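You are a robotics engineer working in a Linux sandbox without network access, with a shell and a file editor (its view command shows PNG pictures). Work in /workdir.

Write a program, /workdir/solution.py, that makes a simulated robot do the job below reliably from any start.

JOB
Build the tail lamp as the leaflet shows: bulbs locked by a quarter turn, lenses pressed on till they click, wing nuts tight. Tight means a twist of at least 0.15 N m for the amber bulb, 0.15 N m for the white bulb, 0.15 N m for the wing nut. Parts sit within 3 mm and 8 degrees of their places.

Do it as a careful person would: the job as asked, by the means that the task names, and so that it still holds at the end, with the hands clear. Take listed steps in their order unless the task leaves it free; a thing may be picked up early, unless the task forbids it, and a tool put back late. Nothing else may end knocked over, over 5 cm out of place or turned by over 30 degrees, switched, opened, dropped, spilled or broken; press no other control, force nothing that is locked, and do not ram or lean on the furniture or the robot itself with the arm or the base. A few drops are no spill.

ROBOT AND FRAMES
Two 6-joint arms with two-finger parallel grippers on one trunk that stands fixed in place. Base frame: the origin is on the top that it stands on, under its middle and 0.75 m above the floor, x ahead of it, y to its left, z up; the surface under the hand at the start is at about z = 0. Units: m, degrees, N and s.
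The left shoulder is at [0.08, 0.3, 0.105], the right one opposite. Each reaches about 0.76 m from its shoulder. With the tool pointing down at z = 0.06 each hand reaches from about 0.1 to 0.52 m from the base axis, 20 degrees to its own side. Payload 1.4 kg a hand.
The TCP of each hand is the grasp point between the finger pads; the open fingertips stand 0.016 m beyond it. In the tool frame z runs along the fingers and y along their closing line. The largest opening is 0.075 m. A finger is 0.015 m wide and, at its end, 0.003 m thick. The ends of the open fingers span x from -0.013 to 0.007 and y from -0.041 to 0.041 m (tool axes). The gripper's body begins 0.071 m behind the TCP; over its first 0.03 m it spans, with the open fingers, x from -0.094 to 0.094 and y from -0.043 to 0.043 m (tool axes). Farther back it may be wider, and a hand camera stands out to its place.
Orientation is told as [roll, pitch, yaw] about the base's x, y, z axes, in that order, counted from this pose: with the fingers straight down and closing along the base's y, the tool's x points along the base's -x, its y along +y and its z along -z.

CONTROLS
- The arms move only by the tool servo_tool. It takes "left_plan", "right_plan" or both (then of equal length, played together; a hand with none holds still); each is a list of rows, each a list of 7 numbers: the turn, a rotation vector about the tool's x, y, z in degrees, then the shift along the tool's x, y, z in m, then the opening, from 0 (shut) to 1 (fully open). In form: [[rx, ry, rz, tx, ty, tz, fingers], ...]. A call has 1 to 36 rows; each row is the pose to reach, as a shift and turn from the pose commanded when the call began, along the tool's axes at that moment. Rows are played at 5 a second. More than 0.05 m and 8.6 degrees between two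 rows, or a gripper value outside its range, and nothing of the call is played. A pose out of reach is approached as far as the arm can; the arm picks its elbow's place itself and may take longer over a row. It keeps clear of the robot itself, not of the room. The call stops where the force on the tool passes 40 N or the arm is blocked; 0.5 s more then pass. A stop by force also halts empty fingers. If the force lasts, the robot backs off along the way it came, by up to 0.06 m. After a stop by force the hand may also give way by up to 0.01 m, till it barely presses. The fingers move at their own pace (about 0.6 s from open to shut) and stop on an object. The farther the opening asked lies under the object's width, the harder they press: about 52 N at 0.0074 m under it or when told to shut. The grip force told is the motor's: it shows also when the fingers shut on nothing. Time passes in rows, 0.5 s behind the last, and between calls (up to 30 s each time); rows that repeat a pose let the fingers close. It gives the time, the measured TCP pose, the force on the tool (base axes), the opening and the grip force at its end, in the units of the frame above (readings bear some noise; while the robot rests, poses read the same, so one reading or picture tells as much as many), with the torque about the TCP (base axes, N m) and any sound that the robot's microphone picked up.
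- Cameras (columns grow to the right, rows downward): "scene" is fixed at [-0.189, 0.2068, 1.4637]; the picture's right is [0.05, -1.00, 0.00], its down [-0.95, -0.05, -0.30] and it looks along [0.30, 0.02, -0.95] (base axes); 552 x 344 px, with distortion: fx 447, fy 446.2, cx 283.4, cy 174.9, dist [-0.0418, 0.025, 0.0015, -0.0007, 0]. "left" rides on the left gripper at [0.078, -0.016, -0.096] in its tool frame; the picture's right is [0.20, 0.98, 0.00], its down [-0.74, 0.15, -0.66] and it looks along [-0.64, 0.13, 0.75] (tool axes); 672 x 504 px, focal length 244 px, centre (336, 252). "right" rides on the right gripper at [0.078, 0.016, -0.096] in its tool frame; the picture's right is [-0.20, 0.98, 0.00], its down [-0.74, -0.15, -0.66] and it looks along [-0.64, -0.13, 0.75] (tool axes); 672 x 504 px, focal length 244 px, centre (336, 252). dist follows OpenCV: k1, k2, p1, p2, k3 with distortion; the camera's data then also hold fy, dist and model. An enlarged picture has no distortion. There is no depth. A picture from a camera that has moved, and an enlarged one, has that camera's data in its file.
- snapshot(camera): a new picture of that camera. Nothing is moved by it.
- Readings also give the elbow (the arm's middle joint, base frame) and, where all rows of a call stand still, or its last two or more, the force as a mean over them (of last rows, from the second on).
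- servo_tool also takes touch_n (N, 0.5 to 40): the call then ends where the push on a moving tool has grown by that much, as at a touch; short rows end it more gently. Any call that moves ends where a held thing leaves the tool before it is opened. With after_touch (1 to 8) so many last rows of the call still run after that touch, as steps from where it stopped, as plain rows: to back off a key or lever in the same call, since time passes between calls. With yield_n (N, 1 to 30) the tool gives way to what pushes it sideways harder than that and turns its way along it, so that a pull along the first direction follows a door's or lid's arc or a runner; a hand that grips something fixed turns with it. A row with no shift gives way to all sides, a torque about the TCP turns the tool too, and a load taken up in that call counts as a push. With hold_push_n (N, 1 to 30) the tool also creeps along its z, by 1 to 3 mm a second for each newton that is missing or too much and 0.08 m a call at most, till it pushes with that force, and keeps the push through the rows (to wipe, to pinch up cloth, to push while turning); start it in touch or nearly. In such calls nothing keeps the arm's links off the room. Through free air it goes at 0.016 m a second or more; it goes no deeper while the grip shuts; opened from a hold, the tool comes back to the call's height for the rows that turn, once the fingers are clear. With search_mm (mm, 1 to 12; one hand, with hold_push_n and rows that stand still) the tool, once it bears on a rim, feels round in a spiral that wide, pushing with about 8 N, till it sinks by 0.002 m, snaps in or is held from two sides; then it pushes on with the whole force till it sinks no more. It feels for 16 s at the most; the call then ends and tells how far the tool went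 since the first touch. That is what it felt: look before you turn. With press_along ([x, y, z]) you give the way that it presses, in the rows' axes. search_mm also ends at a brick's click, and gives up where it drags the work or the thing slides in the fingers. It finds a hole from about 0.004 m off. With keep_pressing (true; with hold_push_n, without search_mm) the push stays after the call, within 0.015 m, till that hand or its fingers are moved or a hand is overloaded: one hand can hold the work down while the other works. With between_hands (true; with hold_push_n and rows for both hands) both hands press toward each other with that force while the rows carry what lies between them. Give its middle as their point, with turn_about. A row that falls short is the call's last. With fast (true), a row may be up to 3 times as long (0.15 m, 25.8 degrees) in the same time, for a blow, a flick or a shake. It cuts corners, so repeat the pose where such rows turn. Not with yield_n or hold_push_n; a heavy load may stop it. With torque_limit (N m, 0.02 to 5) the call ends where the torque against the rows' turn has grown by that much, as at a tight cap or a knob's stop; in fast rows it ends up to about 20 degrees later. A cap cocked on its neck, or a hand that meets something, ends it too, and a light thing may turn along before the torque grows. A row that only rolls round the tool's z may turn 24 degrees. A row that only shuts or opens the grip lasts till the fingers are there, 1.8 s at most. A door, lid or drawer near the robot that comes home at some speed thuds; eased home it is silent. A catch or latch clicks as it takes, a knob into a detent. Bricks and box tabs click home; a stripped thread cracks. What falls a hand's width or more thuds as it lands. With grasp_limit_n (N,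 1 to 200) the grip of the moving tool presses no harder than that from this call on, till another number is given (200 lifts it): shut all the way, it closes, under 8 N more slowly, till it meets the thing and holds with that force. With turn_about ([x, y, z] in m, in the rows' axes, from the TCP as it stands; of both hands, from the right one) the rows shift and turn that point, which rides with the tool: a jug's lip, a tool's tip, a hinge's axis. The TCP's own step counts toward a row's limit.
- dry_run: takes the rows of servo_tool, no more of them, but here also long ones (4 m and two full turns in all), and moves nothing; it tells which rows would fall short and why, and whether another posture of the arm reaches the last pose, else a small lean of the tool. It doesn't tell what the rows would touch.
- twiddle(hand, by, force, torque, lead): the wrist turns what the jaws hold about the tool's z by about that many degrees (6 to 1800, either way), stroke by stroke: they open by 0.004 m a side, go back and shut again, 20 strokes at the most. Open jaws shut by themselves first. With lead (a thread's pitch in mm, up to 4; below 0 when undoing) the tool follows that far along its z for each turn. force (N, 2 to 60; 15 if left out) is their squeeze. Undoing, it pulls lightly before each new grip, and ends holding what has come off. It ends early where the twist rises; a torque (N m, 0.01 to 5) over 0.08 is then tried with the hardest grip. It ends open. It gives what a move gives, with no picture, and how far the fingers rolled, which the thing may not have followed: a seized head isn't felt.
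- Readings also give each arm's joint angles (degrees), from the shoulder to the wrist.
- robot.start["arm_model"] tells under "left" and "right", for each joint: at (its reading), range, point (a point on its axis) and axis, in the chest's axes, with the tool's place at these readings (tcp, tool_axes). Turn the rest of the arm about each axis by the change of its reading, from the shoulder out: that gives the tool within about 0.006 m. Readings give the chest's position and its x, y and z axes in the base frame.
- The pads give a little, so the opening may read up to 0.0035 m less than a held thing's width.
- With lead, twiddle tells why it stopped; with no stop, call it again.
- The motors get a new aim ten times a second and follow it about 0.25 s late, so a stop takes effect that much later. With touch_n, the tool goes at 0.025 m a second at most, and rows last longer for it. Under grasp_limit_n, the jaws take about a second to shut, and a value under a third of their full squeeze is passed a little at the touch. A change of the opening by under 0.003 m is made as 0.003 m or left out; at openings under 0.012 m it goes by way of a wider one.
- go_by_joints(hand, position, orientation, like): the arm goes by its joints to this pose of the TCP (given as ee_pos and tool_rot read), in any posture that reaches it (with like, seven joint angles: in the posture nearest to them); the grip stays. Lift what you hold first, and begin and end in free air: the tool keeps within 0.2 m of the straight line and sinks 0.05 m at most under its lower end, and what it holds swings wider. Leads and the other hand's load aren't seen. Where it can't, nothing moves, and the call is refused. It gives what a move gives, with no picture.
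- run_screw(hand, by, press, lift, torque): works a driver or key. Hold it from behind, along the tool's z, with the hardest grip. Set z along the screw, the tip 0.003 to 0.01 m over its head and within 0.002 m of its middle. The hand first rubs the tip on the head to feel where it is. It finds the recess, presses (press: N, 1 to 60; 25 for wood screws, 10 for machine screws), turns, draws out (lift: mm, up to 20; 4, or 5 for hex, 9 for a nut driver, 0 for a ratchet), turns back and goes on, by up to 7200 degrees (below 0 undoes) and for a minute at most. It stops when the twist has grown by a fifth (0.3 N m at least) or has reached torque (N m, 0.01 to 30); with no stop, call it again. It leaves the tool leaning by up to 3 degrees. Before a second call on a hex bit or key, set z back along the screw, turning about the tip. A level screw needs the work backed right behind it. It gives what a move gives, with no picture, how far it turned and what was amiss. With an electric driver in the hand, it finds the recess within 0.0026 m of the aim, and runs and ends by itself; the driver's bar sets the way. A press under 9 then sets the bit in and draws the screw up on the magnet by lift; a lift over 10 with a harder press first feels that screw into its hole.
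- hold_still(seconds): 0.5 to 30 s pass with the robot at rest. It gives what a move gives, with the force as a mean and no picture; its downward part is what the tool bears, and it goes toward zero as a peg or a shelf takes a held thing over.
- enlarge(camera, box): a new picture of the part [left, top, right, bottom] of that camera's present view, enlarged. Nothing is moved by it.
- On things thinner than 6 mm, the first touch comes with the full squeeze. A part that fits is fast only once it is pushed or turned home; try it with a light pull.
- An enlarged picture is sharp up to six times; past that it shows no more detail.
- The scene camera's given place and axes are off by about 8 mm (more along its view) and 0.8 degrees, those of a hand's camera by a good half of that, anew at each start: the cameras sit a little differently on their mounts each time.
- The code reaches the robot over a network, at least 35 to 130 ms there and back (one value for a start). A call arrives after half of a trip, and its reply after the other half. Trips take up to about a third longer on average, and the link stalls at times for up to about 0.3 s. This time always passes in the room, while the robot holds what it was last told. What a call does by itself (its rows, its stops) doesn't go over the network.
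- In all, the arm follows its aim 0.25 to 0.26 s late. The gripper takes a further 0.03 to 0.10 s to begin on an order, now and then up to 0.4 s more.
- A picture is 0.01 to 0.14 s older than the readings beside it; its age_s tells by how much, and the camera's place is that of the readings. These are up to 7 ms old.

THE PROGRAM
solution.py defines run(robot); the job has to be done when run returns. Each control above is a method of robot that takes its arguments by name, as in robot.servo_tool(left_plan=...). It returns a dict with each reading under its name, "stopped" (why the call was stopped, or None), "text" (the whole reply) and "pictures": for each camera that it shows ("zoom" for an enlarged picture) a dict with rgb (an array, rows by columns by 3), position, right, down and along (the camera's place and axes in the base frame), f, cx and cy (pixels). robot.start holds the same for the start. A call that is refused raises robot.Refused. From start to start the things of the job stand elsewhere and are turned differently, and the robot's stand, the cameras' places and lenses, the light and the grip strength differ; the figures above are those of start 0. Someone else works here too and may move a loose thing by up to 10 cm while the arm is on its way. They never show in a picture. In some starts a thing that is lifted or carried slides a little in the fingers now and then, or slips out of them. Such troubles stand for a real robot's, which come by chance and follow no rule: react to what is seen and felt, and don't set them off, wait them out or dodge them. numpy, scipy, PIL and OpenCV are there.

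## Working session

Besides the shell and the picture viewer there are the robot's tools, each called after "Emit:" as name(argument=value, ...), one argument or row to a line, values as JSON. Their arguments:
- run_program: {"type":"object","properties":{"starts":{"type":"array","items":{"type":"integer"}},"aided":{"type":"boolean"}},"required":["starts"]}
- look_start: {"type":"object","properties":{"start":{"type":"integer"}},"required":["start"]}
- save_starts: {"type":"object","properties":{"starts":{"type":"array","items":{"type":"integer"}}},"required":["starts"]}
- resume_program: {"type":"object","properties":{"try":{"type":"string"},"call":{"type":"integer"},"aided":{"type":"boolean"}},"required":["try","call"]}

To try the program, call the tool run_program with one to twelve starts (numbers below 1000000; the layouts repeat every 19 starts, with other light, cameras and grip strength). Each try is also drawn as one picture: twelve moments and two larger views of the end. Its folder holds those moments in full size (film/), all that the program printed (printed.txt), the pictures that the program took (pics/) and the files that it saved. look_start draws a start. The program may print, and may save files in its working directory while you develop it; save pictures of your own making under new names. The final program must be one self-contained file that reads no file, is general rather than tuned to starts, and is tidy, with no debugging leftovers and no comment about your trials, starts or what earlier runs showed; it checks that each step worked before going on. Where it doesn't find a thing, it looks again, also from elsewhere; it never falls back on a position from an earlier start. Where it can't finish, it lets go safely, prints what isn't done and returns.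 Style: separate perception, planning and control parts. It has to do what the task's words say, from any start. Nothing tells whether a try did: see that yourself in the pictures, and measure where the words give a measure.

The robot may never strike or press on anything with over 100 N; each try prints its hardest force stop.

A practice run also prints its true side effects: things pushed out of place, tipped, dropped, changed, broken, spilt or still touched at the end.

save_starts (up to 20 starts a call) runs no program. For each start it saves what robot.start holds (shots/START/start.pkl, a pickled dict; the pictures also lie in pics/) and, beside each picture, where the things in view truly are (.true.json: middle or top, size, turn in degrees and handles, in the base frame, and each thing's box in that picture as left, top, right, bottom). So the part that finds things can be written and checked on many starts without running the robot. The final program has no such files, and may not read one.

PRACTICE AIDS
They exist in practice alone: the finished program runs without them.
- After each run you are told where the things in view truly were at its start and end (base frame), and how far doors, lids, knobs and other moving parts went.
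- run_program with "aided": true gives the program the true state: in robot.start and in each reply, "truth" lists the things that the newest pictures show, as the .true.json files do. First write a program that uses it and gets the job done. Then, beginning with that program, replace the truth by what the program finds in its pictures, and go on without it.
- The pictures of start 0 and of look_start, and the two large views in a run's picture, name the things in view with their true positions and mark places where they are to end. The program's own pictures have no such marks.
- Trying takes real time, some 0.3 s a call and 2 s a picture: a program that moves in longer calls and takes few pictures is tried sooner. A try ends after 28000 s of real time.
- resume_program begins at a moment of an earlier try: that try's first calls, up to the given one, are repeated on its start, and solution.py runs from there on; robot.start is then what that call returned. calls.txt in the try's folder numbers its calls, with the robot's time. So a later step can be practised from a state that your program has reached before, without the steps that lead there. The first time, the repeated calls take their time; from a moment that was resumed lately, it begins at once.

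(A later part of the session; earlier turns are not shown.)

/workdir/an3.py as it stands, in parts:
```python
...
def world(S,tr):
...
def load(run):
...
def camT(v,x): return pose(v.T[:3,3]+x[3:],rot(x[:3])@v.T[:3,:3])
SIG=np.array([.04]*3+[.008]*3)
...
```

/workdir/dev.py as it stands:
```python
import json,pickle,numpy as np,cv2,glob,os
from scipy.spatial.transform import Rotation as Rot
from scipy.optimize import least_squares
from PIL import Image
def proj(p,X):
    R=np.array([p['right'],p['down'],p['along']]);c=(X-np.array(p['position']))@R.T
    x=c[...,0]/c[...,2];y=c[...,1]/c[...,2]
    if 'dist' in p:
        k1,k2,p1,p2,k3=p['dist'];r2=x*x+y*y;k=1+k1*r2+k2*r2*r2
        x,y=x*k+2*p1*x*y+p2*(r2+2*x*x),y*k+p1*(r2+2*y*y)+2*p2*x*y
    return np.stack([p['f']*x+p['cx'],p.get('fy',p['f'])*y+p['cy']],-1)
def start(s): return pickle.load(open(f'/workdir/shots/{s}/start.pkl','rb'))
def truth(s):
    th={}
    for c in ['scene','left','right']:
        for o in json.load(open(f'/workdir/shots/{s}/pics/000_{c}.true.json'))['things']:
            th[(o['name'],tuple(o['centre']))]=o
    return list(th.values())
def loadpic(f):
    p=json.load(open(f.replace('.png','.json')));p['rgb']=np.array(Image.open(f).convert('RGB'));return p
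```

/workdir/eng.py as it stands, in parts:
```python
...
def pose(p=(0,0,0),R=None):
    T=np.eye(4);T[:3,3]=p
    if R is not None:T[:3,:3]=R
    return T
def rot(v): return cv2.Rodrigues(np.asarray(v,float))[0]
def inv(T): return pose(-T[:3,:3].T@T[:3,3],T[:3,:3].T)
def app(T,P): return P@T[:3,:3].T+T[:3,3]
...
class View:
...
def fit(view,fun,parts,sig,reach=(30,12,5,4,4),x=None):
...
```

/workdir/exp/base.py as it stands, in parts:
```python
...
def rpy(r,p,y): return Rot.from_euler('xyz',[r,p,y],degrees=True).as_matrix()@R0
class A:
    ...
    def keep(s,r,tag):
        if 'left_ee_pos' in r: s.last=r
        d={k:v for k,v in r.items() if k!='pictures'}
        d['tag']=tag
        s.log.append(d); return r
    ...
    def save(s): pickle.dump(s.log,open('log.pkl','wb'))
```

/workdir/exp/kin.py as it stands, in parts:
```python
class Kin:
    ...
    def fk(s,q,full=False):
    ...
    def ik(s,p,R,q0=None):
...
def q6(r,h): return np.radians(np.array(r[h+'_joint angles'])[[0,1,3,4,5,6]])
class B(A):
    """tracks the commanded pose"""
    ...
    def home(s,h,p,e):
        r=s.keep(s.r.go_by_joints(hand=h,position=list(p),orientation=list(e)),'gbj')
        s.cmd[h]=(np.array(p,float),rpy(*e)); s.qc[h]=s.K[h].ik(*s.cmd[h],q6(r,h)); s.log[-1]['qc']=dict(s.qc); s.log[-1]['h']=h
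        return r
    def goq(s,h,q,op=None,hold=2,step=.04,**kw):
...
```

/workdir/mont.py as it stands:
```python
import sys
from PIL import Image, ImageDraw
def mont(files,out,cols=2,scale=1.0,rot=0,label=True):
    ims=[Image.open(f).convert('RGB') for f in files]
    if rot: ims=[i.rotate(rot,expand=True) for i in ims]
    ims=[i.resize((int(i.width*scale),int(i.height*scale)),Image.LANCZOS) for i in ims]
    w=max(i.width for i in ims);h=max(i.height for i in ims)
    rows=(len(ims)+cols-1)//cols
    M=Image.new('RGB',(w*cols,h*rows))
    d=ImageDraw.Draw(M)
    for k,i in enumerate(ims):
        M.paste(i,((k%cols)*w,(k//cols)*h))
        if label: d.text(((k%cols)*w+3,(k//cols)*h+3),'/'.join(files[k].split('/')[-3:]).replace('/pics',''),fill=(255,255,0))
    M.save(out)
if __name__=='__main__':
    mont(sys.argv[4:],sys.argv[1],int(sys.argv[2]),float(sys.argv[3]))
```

View /workdir/tmp/a.png

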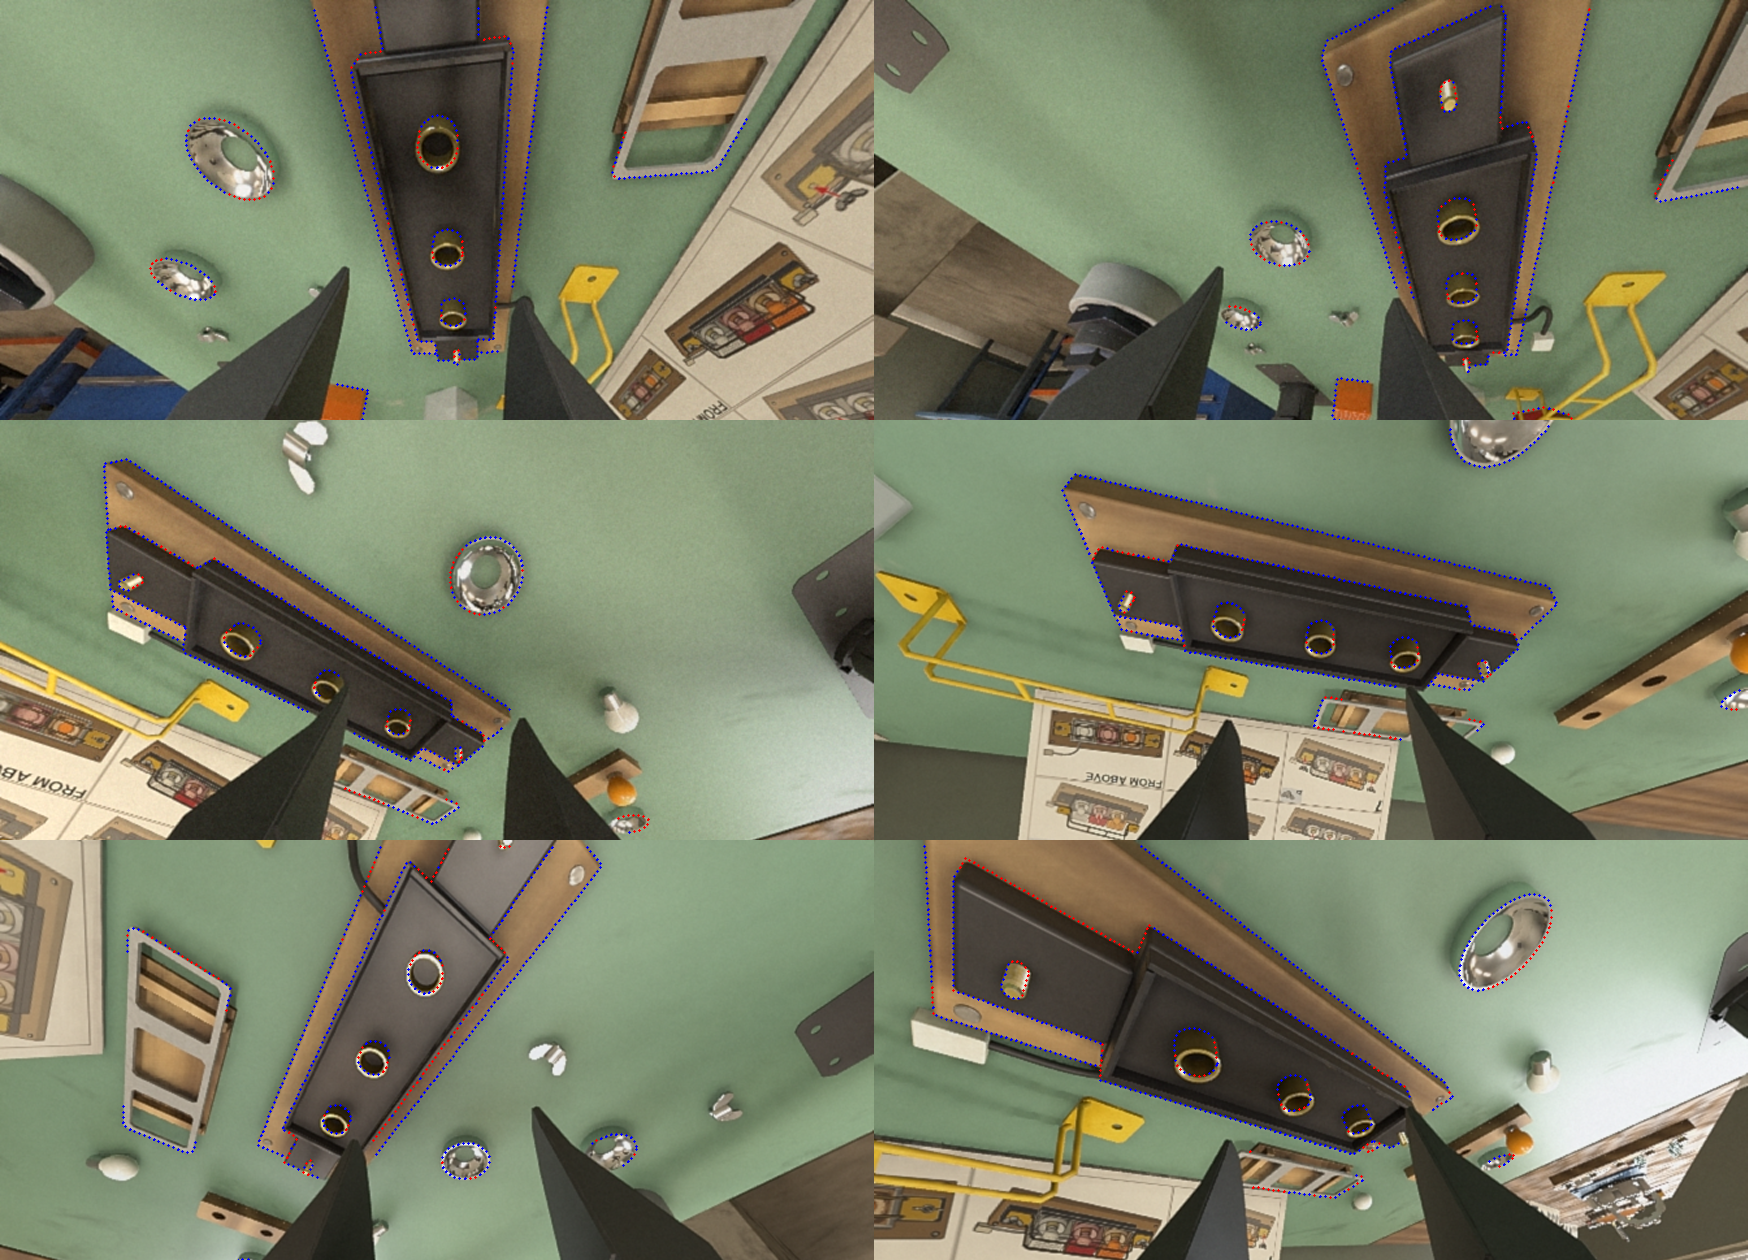

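```bash
cd /workdir; cat > an4.py <<'E'
from an3 import *
exec(open('exp/base.py').read());exec(open('exp/kin.py').read())
S=pickle.load(open('tmp/S.pkl','rb'));out={}
for run in('004_start1','004_start4','004_start17'):
    VS,tr,L=load(run);V,parts=world(S,tr)
    mv=[d for d in L if d['tag']=='move']
    for h in('left','right'):
        K=Kin(L[0],h);rows=[]
        for v in VS:
            if v.h!=h: continue
            x,A,info=fit(v,lambda x:app(inv(camT(v,x)),V),parts,SIG,reach=(40,20,10,5,4,4))
            if not info or info['good']<.6: continue
            i=[k for k,d in enumerate(L) if d is v.d][0];m=L[i-2]
            rows.append(dict(T=camT(v,x),Tr=v.T,A=A,q=q6(v.d,h),qc=m['qc'][h],x=x,p=np.array(v.d[h+'_ee_pos']),R=rpy(*v.d[h+'_tool_rot'])))
        out[run,h]=(L[0]['arm_model'],rows)
        print(run,h,len(rows),'sd',np.round(np.median([np.sqrt(np.diag(np.linalg.inv(r['A']))) for r in rows],0)*[57,57,57,1e3,1e3,1e3],2))
        M=[inv(pose(r['p'],r['R']))@r['Tr'] for r in rows];print(np.round(np.median(M,0)[:3],5).tolist())
pickle.dump(out,open('tmp/cal.pkl','wb'))
E
python3 an4.py; cat > an5.py <<'E'
from dev import *
from eng import *
exec(open('exp/base.py').read());exec(open('exp/kin.py').read())
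out=pickle.load(open('tmp/cal.pkl','rb'))
def grav(K,q):
    p,R,P,A=K.fk(q,True)
    c=[((P[1]+P[2])/2,1.3,2),((P[2]+P[3])/2,.9,3),(P[4],.45,4),(P[5],.4,5),(p+R@[-.04,0,-.09],.7,6)]
    return np.array([sum(m*np.cross(x-P[i],[0,0,-9.81])@A[i] for x,m,l in c if l>i) for i in range(6)])
if __name__=='__main__':
 for mode in range(5):
  print('mode',mode)
  for (run,h),(am,rows) in out.items():
    K=Kin({'arm_model':am},h);M=np.mean([inv(pose(r['p'],r['R']))@r['Tr'] for r in rows],0);M[:3,:3]=Rot.from_matrix(M[:3,:3]).as_matrix()
    for r in rows:
        Tt=r['Tr']@inv(M);r['q2']=K.ik(Tt[:3,3],Tt[:3,:3],r['q']);r['g']=grav(K,r['q2'])
    def err(x):
        E=[]
        for r in rows:
            dq=x[:6].copy()
            if mode>=1: dq+=x[12:18]*r['g']
            if mode in(2,4): dq+=x[18:24]*np.sign(r['qc']-r['q2'])
            if mode>=3: dq+=x[24:30]*np.tanh(r['g']/.05)
            T=pose(*K.fk(r['q2']+dq))@M@pose(x[6:9],rot(x[9:12]))
            E.append(np.r_[Rot.from_matrix(T[:3,:3]@r['T'][:3,:3].T).as_rotvec(),T[:3,3]-r['T'][:3,3]])
        return np.array(E)
    sig=np.r_[[.05]*6,[.005]*3,[.008]*3,[.02]*6,[.02]*6,[.02]*6]
    r=least_squares(lambda x:np.r_[(err(x)/([.004]*3+[.001]*3)).ravel(),x/sig],np.zeros(30),loss='soft_l1');x=r.x;E=err(x)
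    f=lambda v:' '.join('%5.2f'%a for a in v)
    print(run[4:],h[0],'rms',f(E.std(0)*[57,57,57,1e3,1e3,1e3]),*(['\n  off',f(np.degrees(x[:6])),'| mount',f(x[6:9]*1e3),f(np.degrees(x[9:12])),'\n  sag',f(np.degrees(x[12:18])),'| fric',f(np.degrees(x[18:24])),'| play',f(np.degrees(x[24:30]))] if mode==4 else []))
E
python3 an5.py
```

```text
004_start1 left 22 sd [0.04 0.06 0.02 0.21 0.16 0.15]
[[0.20316, -0.73914, -0.64221, 0.07742], [0.97914, 0.15355, 0.13305, -0.01527], [0.00032, -0.656, 0.75476, -0.09585]]
004_start1 right 21 sd [0.04 0.06 0.02 0.22 0.16 0.17]
[[-0.20325, -0.73926, -0.64223, 0.07758], [0.97913, -0.15352, -0.13269, 0.01558], [-0.00089, -0.65562, 0.75509, -0.09494]]
004_start4 left 22 sd [0.04 0.05 0.02 0.19 0.16 0.13]
[[0.20328, -0.7388, -0.64253, 0.07782], [0.97912, 0.1532, 0.13359, -0.0168], [-0.0003, -0.65621, 0.75458, -0.09588]]
004_start4 right 20 sd [0.03 0.05 0.02 0.21 0.17 0.13]
[[-0.20324, -0.73872, -0.64257, 0.07888], [0.97913, -0.15372, -0.13283, 0.01557], [-0.00076, -0.65617, 0.75462, -0.09582]]
004_start17 left 22 sd [0.04 0.06 0.02 0.22 0.15 0.15]
[[0.20346, -0.73834, -0.64307, 0.07877], [0.97908, 0.15368, 0.13338, -0.01651], [0.00037, -0.65684, 0.75403, -0.09623]]
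004_start17 right 21 sd [0.05 0.07 0.03 0.26 0.18 0.17]
[[-0.20236, -0.7388, -0.64288, 0.07855], [0.97931, -0.15234, -0.13327, 0.01686], [0.00046, -0.65647, 0.75435, -0.09567]]
mode 0
start1 l rms  0.41  0.20  0.26  0.72  1.00  1.00
start1 r rms  0.20  0.20  0.24  0.83  0.85  0.52
start4 l rms  0.28  0.26  0.21  1.93  1.11  1.28
start4 r rms  0.27  0.31  0.30  1.45  1.16  1.28
start17 l rms  0.61  0.31  0.20  2.02  1.74  0.80
start17 r rms  0.29  0.30  0.22  1.09  0.99  1.01
mode 1
start1 l rms  0.28  0.21  0.27  0.75  1.21  0.61
start1 r rms  0.18  0.18  0.24  0.86  0.86  0.52
start4 l rms  0.20  0.21  0.22  2.00  1.04  0.94
start4 r rms  0.29  0.31  0.30  1.45  1.20  1.18
start17 l rms  0.33  0.39  0.21  2.10  2.10  0.66
start17 r rms  0.24  0.28  0.22  1.17  1.02  1.01
mode 2
start1 l rms  0.27  0.19  0.18  0.76  1.26  0.64
start1 r rms  0.16  0.17  0.13  0.81  0.66  0.55
start4 l rms  0.18  0.23  0.09  1.85  0.86  0.91
start4 r rms  0.31  0.27  0.22  1.43  1.10  1.11
start17 l rms  0.29  0.37  0.16  2.05  2.34  0.62
start17 r rms  0.18  0.26  0.12  1.35  0.98  0.98
mode 3
start1 l rms  0.28  0.20  0.26  0.75  1.21  0.61
start1 r rms  0.17  0.19  0.24  0.83  0.85  0.52
start4 l rms  0.21  0.20  0.20  2.01  1.02  0.92
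start4 r rms  0.29  0.28  0.30  1.48  1.22  1.18
start17 l rms  0.33  0.38  0.20  2.11  2.12  0.64
start17 r rms  0.23  0.28  0.21  1.18  1.01  0.99
mode 4
start1 l rms  0.27  0.19  0.18  0.77  1.25  0.63 
  off  1.57 -1.14 -0.61 -1.79  3.14  2.79 | mount  1.02  1.52 -5.15 -0.06 -0.11 -0.19 
  sag -0.00  0.08  0.35  0.45 -0.33  0.01 | fric -0.01  0.00 -0.01 -0.10 -0.03 -0.18 | play  0.00 -0.17 -0.10  0.25 -0.05  0.12
start1 r rms  0.15  0.17  0.13  0.78  0.64  0.54 
  off -0.49  0.38 -0.66  0.71 -1.09 -3.67 | mount -3.70 -0.78 -2.05 -0.80  0.29  0.23 
  sag  0.00 -0.00  0.10  0.13 -0.76 -0.01 | fric -0.17 -0.04 -0.04 -0.04 -0.05 -0.13 | play -0.00  0.06 -0.10  0.38  0.18 -0.18
start4 l rms  0.18  0.21  0.09  1.83  0.83  0.90 
  off -0.82 -1.31  2.68 -0.98 -1.25  3.45 | mount -3.10  2.37  9.71  0.25  0.01 -0.01 
  sag -0.00  0.08 -0.25  0.47  0.04  0.01 | fric -0.20 -0.10 -0.08 -0.04 -0.11 -0.06 | play -0.00 -0.19  0.33  0.19  0.18  0.23
start4 r rms  0.31  0.26  0.22  1.43  1.10  1.10 
  off  0.43 -0.30  0.37 -0.97 -0.28  0.26 | mount  5.12  5.17  1.02 -0.04  0.23  0.11 
  sag  0.00  0.09  0.06  0.08 -1.27 -0.01 | fric -0.17 -0.10 -0.05  0.04 -0.16 -0.09 | play -0.00 -0.05  0.06 -0.01  0.15 -0.14
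start17 l rms  0.28  0.36  0.16  2.04  2.34  0.62 
  off  2.29 -0.64 -1.50 -1.95  3.44 -2.23 | mount -3.19  0.20  1.07 -0.22  0.13  0.27 
  sag  0.00  0.06  0.19  1.04 -0.28  0.01 | fric -0.01  0.01  0.03 -0.16 -0.01 -0.11 | play  0.00 -0.10 -0.22  0.14 -0.20  0.19
start17 r rms  0.17  0.26  0.12  1.34  0.97  0.95 
  off -0.48 -0.19 -0.19 -0.33 -0.28  1.25 | mount  3.54 -3.12 -3.79 -0.15 -0.07 -0.10 
  sag  0.00  0.03  0.08  0.43 -1.27  0.01 | fric -0.12 -0.01 -0.00 -0.02 -0.22 -0.12 | play  0.00 -0.03 -0.03  0.41  0.17  0.22
```

```bash
cd /workdir; cat > an6.py <<'E'
from an5 import *
def fk2(K,q,geo):
    T=np.eye(4)
    for i in range(6):
        G=pose(K.pt[i])@pose(geo[i,3:],rot(geo[i,:3]))@pose(R=rot(K.ax[i]*(q[i]-K.at[i])))@pose(-K.pt[i]);T=T@G
    return T@pose(K.tcp,K.R)
f=lambda v:' '.join('%5.2f'%a for a in v)
groups=dict(off=(6,.04),mount=(6,[.005]*3+[.008]*3),sag=(6,.01),fric=(6,.004),play=(6,.004),scale=(6,.02),harm=(12,.01),harm2=(12,.005),base=(6,[.01]*3+[.003]*3),length=(15,.002),tilt=(15,.01),flex=(6,.01))
def run(use,show=False):
  tot=[]
  for (run,h),(am,rows) in out.items():
    K=Kin({'arm_model':am},h);M=np.mean([inv(pose(r['p'],r['R']))@r['Tr'] for r in rows],0);M[:3,:3]=Rot.from_matrix(M[:3,:3]).as_matrix()
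    for r in rows:
        if 'q2' not in r: Tt=r['Tr']@inv(M);r['q2']=K.ik(Tt[:3,3],Tt[:3,:3],r['q']);r['g']=grav(K,r['q2'])
    sig=np.concatenate([np.ones(groups[g][0])*groups[g][1] for g in use])
    def un(x):
        P={g:np.zeros(n) for g,(n,s) in groups.items()};k=0
        for g in use: P[g]=x[k:k+groups[g][0]];k+=groups[g][0]
        return P
    def err(x):
        P=un(x);E=[];geo=np.zeros((6,6));geo[0]=P['base'];geo[1:,3:]=P['length'].reshape(5,3);geo[1:,:3]=P['tilt'].reshape(5,3)
        for r in rows:
            q=r['q2'];dq=P['off']+P['sag']*r['g']+P['fric']*np.sign(r['qc']-q)+P['play']*np.tanh(r['g']/.05)+P['scale']*(q-K.at)+P['harm'][:6]*np.sin(q)+P['harm'][6:]*np.cos(q)+P['harm2'][:6]*np.sin(2*q)+P['harm2'][6:]*np.cos(2*q)
            gt=r['R'][2]; fl=P['flex']
            T=fk2(K,q+dq,geo)@pose([fl[0]*gt[0],fl[1]*gt[1],fl[2]*gt[2]],rot([fl[3]*gt[1],fl[4]*gt[0],fl[5]*gt[1]]))@M@pose(P['mount'][:3],rot(P['mount'][3:]))
            E.append(np.r_[cv2.Rodrigues(T[:3,:3]@r['T'][:3,:3].T)[0].ravel(),T[:3,3]-r['T'][:3,3]])
        return np.array(E)
    sc=np.array([.002]*3+[.0005]*3);x=np.zeros(len(sig))
    for it in range(3):
        e=(err(x)/sc).ravel();J=np.stack([((err(x+1e-6*u)/sc).ravel()-e)/1e-6 for u in np.eye(len(x))],1)
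        A=J.T@J+np.diag(1/sig**2);x=x-np.linalg.solve(A,J.T@e+x/sig**2)
    Hm=J@np.linalg.solve(A,J.T);e=(err(x)/sc).ravel()
    loo=np.array([np.linalg.solve(np.eye(6)-Hm[6*i:6*i+6,6*i:6*i+6],e[6*i:6*i+6])*sc for i in range(len(rows))]);tot.append(loo)
    if show:
        print(run[4:],h[0],f(loo.std(0)*[57,57,57,1e3,1e3,1e3]))
        for g in show: print('    ',g,f(un(x)[g]*(1e3 if g=='length' else 57.3)))
  print(use,'LOO',f(np.sqrt((np.vstack(tot)**2).mean(0))*[57,57,57,1e3,1e3,1e3]))
if __name__=='__main__':
  b=['off','mount','sag','fric'];run(b[:2]);run(b)
  for g in('play','scale','harm','harm2','base','length','tilt','flex'): run(b+[g])
E
time python3 an6.py
```

```text
['off', 'mount'] LOO  0.40  0.31  0.27  1.66  1.39  1.10
['off', 'mount', 'sag', 'fric'] LOO  0.30  0.31  0.19  1.72  1.47  1.06
['off', 'mount', 'sag', 'fric', 'play'] LOO  0.30  0.30  0.20  1.72  1.48  1.07
['off', 'mount', 'sag', 'fric', 'scale'] LOO  0.28  0.30  0.21  1.64  1.45  1.09
['off', 'mount', 'sag', 'fric', 'harm'] LOO  0.29  0.30  0.20  1.63  1.50  1.07
['off', 'mount', 'sag', 'fric', 'harm2'] LOO  0.29  0.30  0.21  1.64  1.50  1.08
['off', 'mount', 'sag', 'fric', 'base'] LOO  0.17  0.26  0.11  1.11  0.95  0.72
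['off', 'mount', 'sag', 'fric', 'length'] LOO  0.23  0.25  0.17  1.51  1.30  0.88
['off', 'mount', 'sag', 'fric', 'tilt'] LOO  0.24  0.26  0.15  1.46  1.41  0.95
['off', 'mount', 'sag', 'fric', 'flex'] LOO  0.30  0.31  0.20  1.77  1.52  1.09
real	0m23.731s
user	0m23.729s
sys	0m0.065s
```

```bash
cd /workdir; python3 - <<'E'
from an6 import *
b=['off','mount','sag','fric','base']
for g in('play','scale','harm','length','tilt','flex'): run(b+[g])
run(b+['length','tilt','play'],['base','length','tilt'])
E
```

```text
['off', 'mount', 'sag', 'fric', 'base', 'play'] LOO  0.18  0.25  0.11  1.11  0.95  0.73
['off', 'mount', 'sag', 'fric', 'base', 'scale'] LOO  0.18  0.25  0.12  1.11  0.95  0.72
['off', 'mount', 'sag', 'fric', 'base', 'harm'] LOO  0.18  0.25  0.12  1.11  0.94  0.71
['off', 'mount', 'sag', 'fric', 'base', 'length'] LOO  0.17  0.26  0.12  1.10  0.97  0.75
['off', 'mount', 'sag', 'fric', 'base', 'tilt'] LOO  0.18  0.26  0.13  1.10  0.99  0.73
['off', 'mount', 'sag', 'fric', 'base', 'flex'] LOO  0.17  0.26  0.11  1.13  0.94  0.75
start1 l  0.15  0.18  0.13  0.84  0.76  0.57
     base -0.25 -1.11 -0.04 -0.08 -0.12  0.00
     length -0.79  0.21  0.02 -0.36  0.20 -0.54  0.14  0.19 -0.35 -0.16  0.20 -0.75 -0.15 -0.60  0.92
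     tilt  0.07  0.01 -0.05  0.08  0.05 -0.12  0.23 -0.08  0.16  0.11 -0.14  0.23  0.14 -0.06  0.12
start1 r  0.17  0.22  0.13  0.92  0.88  0.53
     base -0.22 -0.58 -0.01  0.21 -0.02  0.02
     length  0.27 -0.27  0.15 -0.36 -0.28 -0.89 -0.55 -0.28  0.23  0.21 -0.28 -2.63  0.26 -0.31  0.31
     tilt -0.03 -0.01 -0.00  0.16 -0.03  0.02  0.05  0.07 -0.13  0.08 -0.05  0.08  0.10  0.04  0.19
start4 l  0.21  0.22  0.11  1.15  1.12  0.70
     base -0.03 -0.22  0.04  0.00  0.45 -0.01
     length -0.35 -0.30 -0.11  0.09 -0.31  0.34 -0.25 -0.30 -0.11  0.25 -0.31  0.83  0.23 -0.15 -1.23
     tilt  0.39 -0.01  0.05 -0.17  0.02 -0.38 -0.11 -0.02 -0.16 -0.08  0.06  0.24 -0.08 -0.15  0.23
start4 r  0.16  0.31  0.10  1.25  1.00  0.68
     base  0.41 -1.58 -0.07 -0.03 -0.14  0.09
     length -0.02  0.78  0.72  0.47  0.78 -0.15  1.36  0.78  0.08 -1.27  0.75  0.59 -1.30  2.42  0.08
     tilt -0.20  0.15 -0.09 -0.04 -0.04  0.68 -0.17 -0.04  0.23  0.11 -0.14 -0.02 -0.01  0.03  0.01
start17 l  0.10  0.26  0.12  1.09  0.70  0.68
     base -0.43 -0.77  0.00 -0.43 -0.43  0.03
     length -0.05  0.24  0.28 -0.43  0.25 -0.80  1.51  0.22 -0.31 -0.00  0.24 -0.08 -0.02 -1.48  0.30
     tilt  0.38 -0.00 -0.01 -0.18  0.02 -0.25  0.22 -0.11 -0.10  0.13 -0.12  0.26  0.20 -0.10 -0.24
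start17 r  0.23  0.32  0.14  1.48  1.39  1.02
     base  0.22 -0.96 -0.02  0.12 -0.11  0.36
     length -1.30 -0.05  2.78 -1.03 -0.04 -2.00  2.48 -0.01 -0.09 -0.49 -0.03 -3.08 -0.44  0.02  0.03
     tilt  0.16  0.03 -0.02  0.10  0.05  0.07 -0.08 -0.05 -0.21  0.04 -0.27  0.19  0.03  0.23 -0.09
['off', 'mount', 'sag', 'fric', 'base', 'length', 'tilt', 'play'] LOO  0.17  0.26  0.12  1.14  1.00  0.72
```

```bash
cd /workdir; python3 - <<'E'
s=open('an6.py').read()
s=s.replace("flex=(6,.01))","flex=(6,.01),rock=(2,.003),rocks=(2,.01),lag=(6,.4),fric2=(6,.004))")
s=s.replace("            gt=r['R'][2]","            az=np.arctan2(r['p'][1]-K.pt[0][1],r['p'][0]-.06);a=np.array([-np.sin(az),np.cos(az)]);geo[0,:2]=P['base'][:2]+a*(P['rock']*r['g'][1]+P['rocks']);dq=dq+P['lag']*(r['qc']-q)+P['fric2']*np.sign(r['dq'])\n            gt=r['R'][2]")
s=s.replace("    sig=np.conc","    for i,r in enumerate(rows): r['dq']=r['qc']-rows[i-1]['qc']\n    sig=np.conc")
open('an6.py','w').write(s)
E
python3 - <<'E'
from an6 import *
b=['off','mount','sag','fric','base']
for g in('rock','rocks','lag','fric2'): run(b+[g])
run(b[:3]+['base','lag'],['off','sag','lag','base'])
E
```

```text
['off', 'mount', 'sag', 'fric', 'base', 'rock'] LOO  0.18  0.25  0.11  1.11  0.94  0.67
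['off', 'mount', 'sag', 'fric', 'base', 'rocks'] LOO  0.17  0.25  0.11  1.09  0.94  0.72
['off', 'mount', 'sag', 'fric', 'base', 'lag'] LOO  0.18  0.26  0.11  1.09  0.94  0.73
['off', 'mount', 'sag', 'fric', 'base', 'fric2'] LOO  0.18  0.26  0.11  1.10  0.93  0.74
start1 l  0.15  0.17  0.10  0.75  0.62  0.62
     off  0.77  0.13  0.52 -1.38  2.30  2.18
     sag  0.00  0.04  0.05  0.37 -0.03  0.09
     lag -19.18 -2.91 -0.96 -3.57 -7.65 -7.77
     base -0.12 -1.16 -0.05 -0.13 -0.07 -0.08
start1 r  0.17  0.21  0.11  0.81  0.85  0.51
     off -0.17  0.26 -0.17  1.14 -1.66 -3.29
     sag  0.00  0.01  0.02  0.44  0.21  0.04
     lag -35.21 -1.58 -1.74 -2.30 -3.78 -7.21
     base -0.25 -0.61 -0.01  0.22 -0.07 -0.08
start4 l  0.21  0.26  0.12  1.14  1.11  0.66
     off -0.20 -0.27  0.19 -0.14 -1.35  4.03
     sag  0.00  0.02 -0.04  0.53  0.84  0.09
     lag -19.97 -4.74 -2.68 -3.65 -6.13 -5.86
     base  0.19 -0.08  0.01 -0.05  0.39 -0.01
start4 r  0.17  0.31  0.11  1.29  0.95  0.79
     off -0.38  2.31 -2.10 -0.32 -1.80 -0.18
     sag  0.00 -0.00  0.30 -0.12  0.08  0.18
     lag -20.04 -0.46 -1.08 -3.01 -10.99 -9.29
     base  0.10 -1.78 -0.02 -0.09 -0.09  0.08
start17 l  0.11  0.23  0.10  1.04  0.75  0.68
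     off  0.32  0.09  0.36 -2.24  2.53 -3.88
     sag  0.00  0.06 -0.05  0.42  0.38  0.19
     lag -15.29 -5.30 -3.29 -4.26 -3.47 -5.19
     base -0.24 -0.95 -0.02 -0.39 -0.47 -0.02
start17 r  0.22  0.34  0.09  1.29  1.19  0.98
     off -0.29  0.88  0.45 -0.69 -0.79  1.50
     sag  0.00  0.00  0.05  0.64  0.21  0.16
     lag -27.02 -2.26 -0.47  1.86 -11.87 -6.05
     base  0.19 -0.90 -0.02  0.11 -0.15  0.22
['off', 'mount', 'sag', 'base', 'lag'] LOO  0.18  0.26  0.11  1.07  0.93  0.72
```

```bash
cd /workdir
python3 - <<'E'
from dev import *
exec(open('exp/base.py').read());exec(open('exp/kin.py').read())
for run in('004_start1','004_start4','004_start17'):
  L=pickle.load(open(f'runs/{run}/log.pkl','rb'))
  for h in('left','right'):
    K=Kin(L[0],h);X=[];Y=[]
    for i,d in enumerate(L):
        if d['tag']=='hold' and L[i-1]['h']==h:
            q=q6(d,h);p,R,P,A=K.fk(q,True);J=np.vstack([np.cross(A,p-P).T,A.T])
            Y.append(J.T@np.r_[d[h+'_ft_force'],d[h+'_torque']]);X.append(L[i-1]['qc'][h]-q)
    X=np.array(X);Y=np.array(Y);r=[np.polyfit(X[:,i],Y[:,i],1) for i in range(6)]
    print(run,h,'K',np.round([a[0] for a in r],1),'res',np.round([np.std(Y[:,i]-np.polyval(r[i],X[:,i])) for i in range(6)],2),'tau',np.round(np.abs(Y).mean(0),2))
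E
cat > exp/e4.py <<'E'
def run(robot):
    a=B(robot);rng=np.random.default_rng(0)
    a.home('left',[.30,.3,.15],[0,0,0]);K=a.K['left'];h='left'
    q=K.ik(np.array([.3,.2,.12]),rpy(0,0,0));a.goq(h,q)
    for sgn,n in((1,10),(-1,16),(1,16)):
        for k in range(n):
            q=q+sgn*np.radians([.12,.25,-.25,.2,.2,.2]);a.goq(h,q,hold=0);a.log[-1]['tag']='ramp'
    for k in range(14):
        q0=K.ik(np.array([.3,.2,.12])+rng.normal(0,.003,3),rpy(*rng.normal(0,1,3)))
        p0,Ra=a.cmd[h];amp=np.radians([.8,1.9,-1.9,1.4,1.4,1.4]);rep=1+k%2
        P=[K.fk(q0+amp*s) for s in np.repeat([1,-.85,.7,-.55,.4,-.25,0,0],rep)]
        rows=[list(map(float,np.r_[Rot.from_matrix(Ra.T@R).as_rotvec(degrees=True),Ra.T@(p-p0),1])) for p,R in P]
        a.keep(robot.servo_tool(left_plan=rows),'dither%d'%rep);a.cmd[h]=P[-1];a.qc[h]=q0;a.log[-1]['qc']=dict(a.qc)
    a.save()
E
cat exp/base.py exp/kin.py exp/e4.py > solution.py
```

```text
004_start1 left K [ -17.7   26.8 -120.1   32.3    2.2   -6.1] res [0.4  0.62 0.98 1.42 0.11 0.22] tau [0.33 0.73 1.89 1.36 0.09 0.19]
004_start1 right K [ -28.8   20.8 -109.4   43.2    0.7   -6.1] res [0.39 0.47 0.68 1.15 0.13 0.19] tau [0.35 0.54 1.71 1.15 0.12 0.17]
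004_start4 left K [-28.1  26.9 -98.4  44.5   0.2  -3.6] res [0.36 0.44 0.77 1.   0.19 0.15] tau [0.37 0.54 1.7  1.13 0.16 0.15]
004_start4 right K [ -30.    33.1 -102.6   37.2    0.4    0.6] res [0.55 0.37 0.99 1.51 0.18 0.22] tau [0.5  0.78 2.11 1.53 0.14 0.2 ]
004_start17 left K [ -17.    32.9 -114.7   60.9   -0.4   -5.8] res [0.43 0.54 0.71 1.35 0.12 0.21] tau [0.37 0.79 2.   1.42 0.1  0.18]
004_start17 right K [ -21.4   27.5 -106.5   56.6   -2.4   -5.7] res [0.48 0.49 0.46 1.03 0.1  0.17] tau [0.42 0.64 1.73 1.13 0.09 0.15]
```

Emit:
run_program(
  starts=[1],
)

```text
start 1: the program ran to its end; ended at 78 s after 58 calls; force stops 0; side effects: none; picture: runs/007_start1/film.png
truly, at the start (base frame, m): lens seal middle [0.455, 0.095, 0.014], turned -90.0 degrees; reflector middle [0.107, -0.056, 0.007], turned -63.0 degrees; reflector middle [0.322, 0.381, 0.007], turned -118.0 degrees; reflector middle [0.207, 0.032, 0.007], turned 110.0 degrees; wire guard middle [0.421, -0.21, 0.032], turned -101.0 degrees; amber bulb middle [0.274, 0.275, 0.027], turned -90.0 degrees; white bulb middle [0.221, 0.199, 0.011], turned -161.0 degrees; white bulb middle [0.494, 0.259, 0.011], turned 89.0 degrees; amber lens middle [0.162, -0.299, 0.026], turned 66.0 degrees; red lens middle [0.433, -0.43, 0.026], turned 43.0 degrees; white lens middle [0.314, -0.313, 0.026], turned 123.0 degrees; wing nut middle [0.219, -0.086, 0.007], turned -176.0 degrees; wing nut middle [0.067, -0.141, 0.007], turned -7.0 degrees; slider block middle [0.42, -0.545, 0.009], turned -90.0 degrees; slider block middle [0.36, -0.545, 0.009], turned -90.0 degrees; tail lamp leaflet middle [0.599, -0.089, 0.133], turned -90.0 degrees
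truly, at the end (base frame, m): lens seal middle [0.455, 0.095, 0.014], turned -90.0 degrees; reflector middle [0.107, -0.056, 0.007], turned -63.0 degrees; reflector middle [0.322, 0.381, 0.007], turned -118.0 degrees; reflector middle [0.207, 0.032, 0.007], turned 110.0 degrees; wire guard middle [0.421, -0.21, 0.032], turned -101.0 degrees; amber bulb middle [0.274, 0.275, 0.027], turned -90.0 degrees; white bulb middle [0.494, 0.259, 0.011], turned 89.0 degrees; amber lens middle [0.162, -0.299, 0.026], turned 66.0 degrees; red lens middle [0.433, -0.43, 0.026], turned 43.0 degrees; white lens middle [0.314, -0.313, 0.026], turned 123.0 degrees; wing nut middle [0.219, -0.086, 0.007], turned -176.0 degrees; wing nut middle [0.067, -0.141, 0.007], turned -7.0 degrees; slider block middle [0.42, -0.545, 0.009], turned -90.0 degrees; slider block middle [0.36, -0.545, 0.009], turned -90.0 degrees; tail lamp leaflet middle [0.599, -0.089, 0.133], turned -90.0 degrees; boot band middle [0.4, -0.645, 0.005], turned -90.0 degrees
```

```bash
cd /workdir; python3 - <<'E'
from dev import *
exec(open('exp/base.py').read());exec(open('exp/kin.py').read())
L=pickle.load(open(sorted(glob.glob('runs/*'))[-1]+'/log.pkl','rb'))
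R=[d for d in L if d['tag']=='ramp']
for j in range(6): print(j,' '.join('%.1f'%np.degrees(d['qc']['left']-q6(d,'left'))[j] for d in R))
for d in L:
    if 'dither' in d['tag']: print(d['tag'],np.round(np.degrees(d['qc']['left']-q6(d,'left')),1))
E
```

```text
0 0.1 0.2 0.3 0.4 0.5 0.6 0.5 0.7 0.7 0.4 0.3 0.2 0.1 0.0 -0.1 -0.2 -0.1 -0.3 -0.4 -0.5 -0.5 -0.5 -0.4 -0.5 -0.4 -0.5 -0.4 -0.3 -0.2 -0.1 -0.0 -0.0 0.1 0.2 0.3 0.4 0.5 0.5 0.5 0.7 0.7 0.7
1 1.0 1.2 0.8 0.5 0.7 1.0 0.8 1.1 0.8 1.0 0.5 0.3 0.1 -0.1 -0.4 -0.6 -0.9 -1.1 -1.4 -1.1 -1.3 -1.4 -1.2 -1.4 -1.0 -1.1 -0.9 -0.6 -0.4 -0.1 0.0 0.3 0.5 0.6 0.8 0.7 0.8 0.6 0.7 0.9 1.1 1.0
2 0.4 0.0 -0.1 -0.4 -0.6 -0.9 -0.9 -1.1 -0.7 -1.0 -0.7 -0.4 -0.1 0.0 0.3 0.5 0.8 0.9 1.1 0.7 1.0 1.0 0.7 0.9 0.6 0.6 0.4 0.1 -0.1 -0.4 -0.6 -0.9 -1.0 -0.7 -0.9 -1.0 -1.0 -0.7 -0.7 -0.9 -1.1 -1.0
3 -0.7 -0.5 -0.3 -0.2 0.0 0.2 0.3 0.5 0.5 0.7 0.4 0.2 0.2 0.0 -0.2 -0.3 -0.6 -0.7 -0.9 -0.8 -1.0 -1.1 -0.8 -0.9 -0.9 -0.9 -0.6 -0.4 -0.3 -0.1 0.1 0.3 0.5 0.6 0.7 0.7 0.7 0.7 0.7 0.8 0.8 0.8
4 0.7 0.8 0.7 0.6 0.8 0.6 0.8 0.9 1.0 0.6 0.4 0.3 0.1 -0.1 -0.3 -0.4 -0.6 -0.6 -0.7 -0.8 -0.7 -0.9 -0.7 -0.9 -0.5 -0.7 -0.5 -0.3 -0.1 -0.0 0.2 0.3 0.5 0.7 0.9 0.9 0.8 0.8 0.8 0.8 0.9 0.8
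5 0.8 0.9 0.8 0.9 1.1 1.1 0.9 1.1 1.2 0.9 0.6 0.4 0.3 0.1 -0.1 -0.3 -0.5 -0.7 -0.8 -1.0 -1.0 -1.1 -0.9 -1.0 -1.0 -1.2 -1.0 -0.8 -0.6 -0.4 -0.2 -0.0 0.2 0.4 0.6 0.7 0.9 0.9 0.8 1.0 1.0 1.0
dither1 [-0.1 -0.8  0.5 -0.7 -0.4 -0.5]
dither2 [-0.  -0.5  0.1 -0.3 -0.  -0.2]
dither1 [ 0.  -0.5  0.2 -0.4  0.1  0.4]
dither2 [ 0.1 -0.4 -0.1 -0.1  0.   0.2]
dither1 [-0.3 -0.3 -0.1 -0.3 -0.5 -0.4]
dither2 [-0.2  0.1 -0.5  0.2 -0.1 -0.3]
dither1 [ 0.1 -0.8  0.   0.   0.4  0.6]
dither2 [-0.2 -0.1  0.1  0.  -0.1 -0.2]
dither1 [-0.3 -0.8  0.3 -0.7 -0.3 -0.5]
dither2 [-0.1 -0.4 -0.1 -0.2  0.   0. ]
dither1 [-0.2  0.3 -0.6  0.6 -0.6 -0. ]
dither2 [-0.1 -0.3 -0.1 -0.1 -0.1 -0.2]
dither1 [ 0.2 -0.6 -0.3  0.1  0.3  0.6]
dither2 [ 0.2 -0.4  0.2 -0.3  0.1 -0. ]
```

```bash
cd /workdir
python3 - <<'E'
from dev import *
from eng import *
exec(open('exp/base.py').read());exec(open('exp/kin.py').read())
out=pickle.load(open('tmp/cal.pkl','rb'))
for (run,h),(am,rows) in list(out.items()):
    K=Kin({'arm_model':am},h)
    M=np.array([inv(pose(r['p'],r['R']))@r['Tr'] for r in rows]);M2=np.array([inv(pose(*K.fk(r['q'])))@r['Tr'] for r in rows])
    d=start(int(run.split('start')[1]));v=View(d['pictures'][h]);M0=inv(pose(d[h+'_ee_pos'],rpy(*d[h+'_tool_rot'])))@v.T
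    print(np.round(M[:,:3,3].mean(0)*1e3,2),np.round(M[:,:3,3].std(0)*1e3,2),np.round(M2[:,:3,3].mean(0)*1e3,2),np.round(M0[:3,3]*1e3,2),np.round(Rot.from_matrix(M[:,:3,:3]).as_rotvec(degrees=True).std(0),2))
for h in('left','right'):
    Ms=[]
    for s in range(18):
        d=start(s);v=View(d['pictures'][h]);Ms.append(inv(pose(d[h+'_ee_pos'],rpy(*d[h+'_tool_rot'])))@v.T)
    print(np.round(np.mean(Ms,0)[:3],4).tolist(),np.round(np.std(Ms,0)[:3,3],4))
E
python3 - <<'E'
from dev import *
ims=[]
for s in (0,1,4):
  for h in ('left','right'):
    ims.append(cv2.resize(start(s)['pictures'][h]['rgb'][180:504,100:580],None,fx=1.15,fy=1.15))
Image.fromarray(np.vstack([np.hstack(ims[0::2]),np.hstack(ims[1::2])])).save('tmp/b.png')
E
P=runs/005_start12/pics; python3 mont.py tmp/a.png 3 0.8 $P/025_zoom.png $P/032_zoom.png $P/039_zoom.png $P/024_left.png $P/031_left.png $P/038_left.png
```

```text
[ 77.93 -15.6  -95.9 ] [0.91 0.68 0.37] [ 77.94 -15.52 -95.92] [ 77.1  -15.51 -96.18] [0.05 0.07 0.05]
[ 77.73  15.81 -95.02] [0.9  0.85 0.29] [ 77.79  15.82 -95.06] [ 76.81  16.38 -95.05] [0.1  0.05 0.04]
[ 77.95 -16.67 -95.88] [0.66 0.7  0.22] [ 77.93 -16.69 -95.91] [ 78.1  -17.28 -96.19] [0.06 0.05 0.03]
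[ 78.8  15.7 -95.8] [0.81 0.8  0.23] [ 78.8   15.69 -95.69] [ 78.13  15.21 -95.89] [0.08 0.04 0.03]
[ 78.66 -16.43 -96.22] [0.49 0.6  0.21] [ 78.68 -16.45 -96.15] [ 79.27 -15.84 -96.23] [0.06 0.03 0.04]
[ 78.45  16.74 -95.7 ] [0.66 0.66 0.24] [ 78.56  16.72 -95.74] [ 79.1   16.7  -95.51] [0.04 0.05 0.03]
[[0.203, -0.7386, -0.6429, 0.0781], [0.9792, 0.1529, 0.1335, -0.0164], [-0.0003, -0.6566, 0.7542, -0.0961]] [0.0009 0.0008 0.0002]
[[-0.203, -0.7385, -0.643, 0.0781], [0.9792, -0.1532, -0.1332, 0.016], [-0.0001, -0.6567, 0.7542, -0.0954]] [0.001  0.0007 0.0002]
```

View /workdir/tmp/a.png

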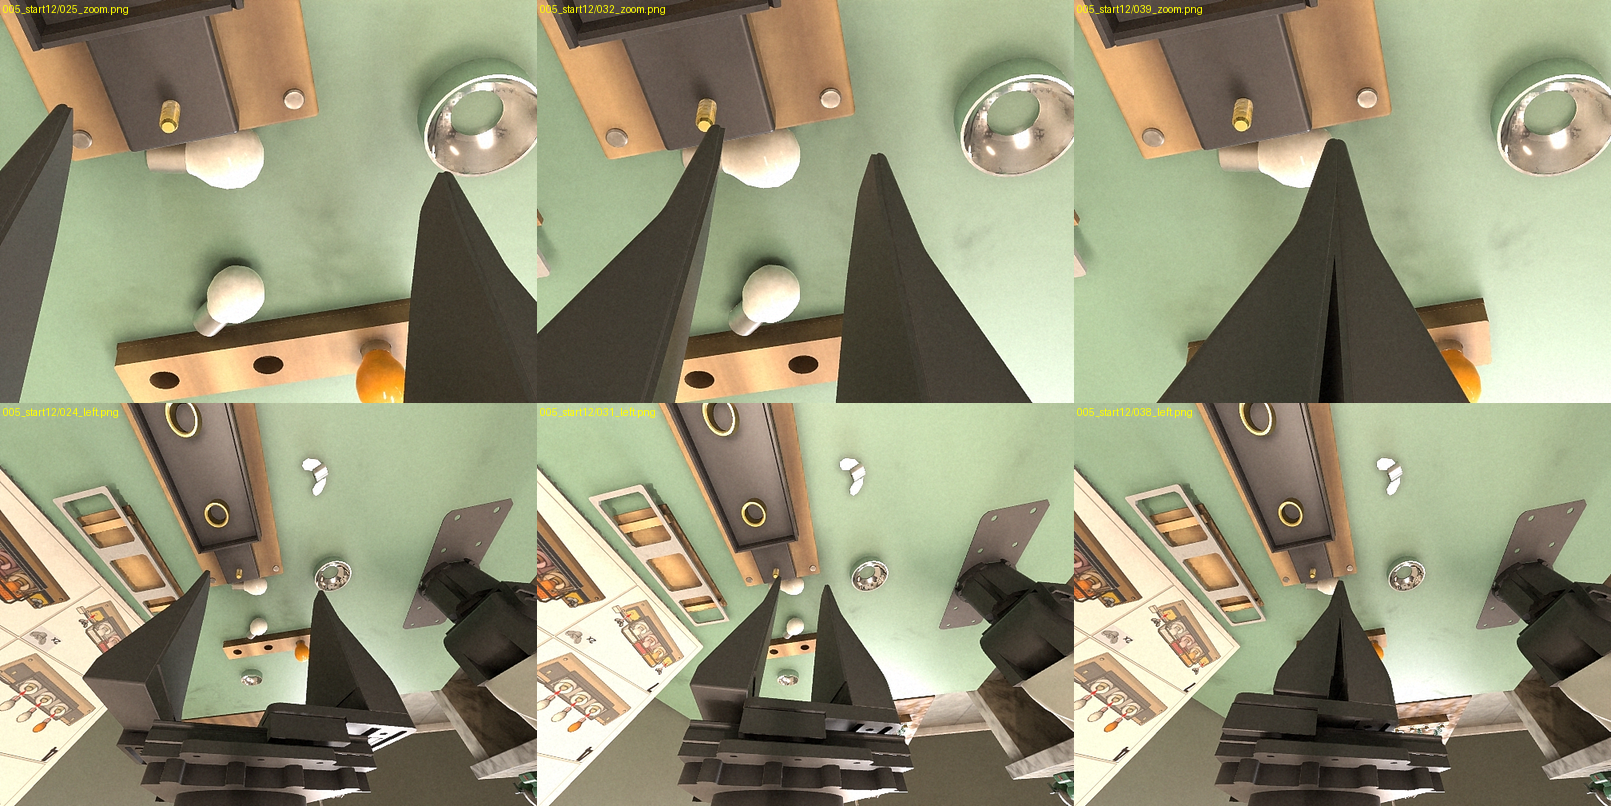

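```bash
cd /workdir; python3 - <<'E'
from an6 import *
for (rn,h),(am,rows) in out.items():
    K=Kin({'arm_model':am},h)
    for r in rows:
        q=r['q'];p,R,P,A=K.fk(q,True);J=np.vstack([np.cross(A,p-P).T/.0001,A.T/.0005,np.eye(6)/.0005])
        e=np.r_[(r['p']-p)/.0001,Rot.from_matrix(r['R']@R.T).as_rotvec()/.0005,np.zeros(6)]
        r['q2']=q+np.linalg.lstsq(J,e,rcond=None)[0];r['g']=grav(K,q)
run(['off','mount','sag','lag'])
run(['off','mount','sag','base','lag','play'])
run(['off','mount','sag','base','lag','rock'])
run(['off','mount','sag','base','lag'],['base','sag','lag'])
E
```

```text
['off', 'mount', 'sag', 'lag'] LOO  0.30  0.31  0.19  1.66  1.49  1.00
['off', 'mount', 'sag', 'base', 'lag', 'play'] LOO  0.19  0.26  0.10  1.08  0.94  0.69
['off', 'mount', 'sag', 'base', 'lag', 'rock'] LOO  0.19  0.26  0.11  1.07  0.93  0.65
start1 l  0.16  0.18  0.09  0.80  0.55  0.62
     base -0.11 -1.08 -0.04 -0.05 -0.05 -0.10
     sag  0.00  0.04  0.02  0.38  0.09  0.14
     lag -20.01 -3.44 -0.74 -3.37 -6.46 -8.21
start1 r  0.18  0.20  0.12  0.85  0.94  0.42
     base -0.26 -0.48 -0.01  0.31 -0.07 -0.15
     sag  0.00  0.01 -0.03  0.41  0.16  0.06
     lag -28.74 -1.57 -1.16 -2.81 -4.52 -7.40
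start4 l  0.21  0.26  0.11  1.13  1.10  0.65
     base  0.28 -0.00  0.01 -0.04  0.31 -0.05
     sag  0.00  0.02 -0.05  0.52  0.89  0.16
     lag -20.91 -5.12 -2.75 -3.05 -4.87 -6.15
start4 r  0.18  0.32  0.11  1.28  0.94  0.72
     base  0.14 -1.76 -0.03 -0.11 -0.16 -0.01
     sag  0.00  0.00  0.37 -0.17  0.01  0.16
     lag -21.15 -0.87 -1.55 -3.39 -12.40 -7.79
start17 l  0.13  0.24  0.10  1.01  0.71  0.60
     base -0.24 -0.95 -0.02 -0.46 -0.47 -0.03
     sag  0.00  0.06 -0.00  0.40  0.29  0.16
     lag -13.21 -5.10 -2.34 -3.98 -3.78 -4.87
start17 r  0.23  0.34  0.09  1.28  1.21  0.98
     base  0.20 -0.94 -0.01  0.07 -0.13  0.15
     sag  0.00 -0.01  0.06  0.66  0.28  0.13
     lag -27.45 -1.62 -0.23  2.37 -11.94 -6.05
['off', 'mount', 'sag', 'base', 'lag'] LOO  0.18  0.26  0.10  1.07  0.93  0.68
```

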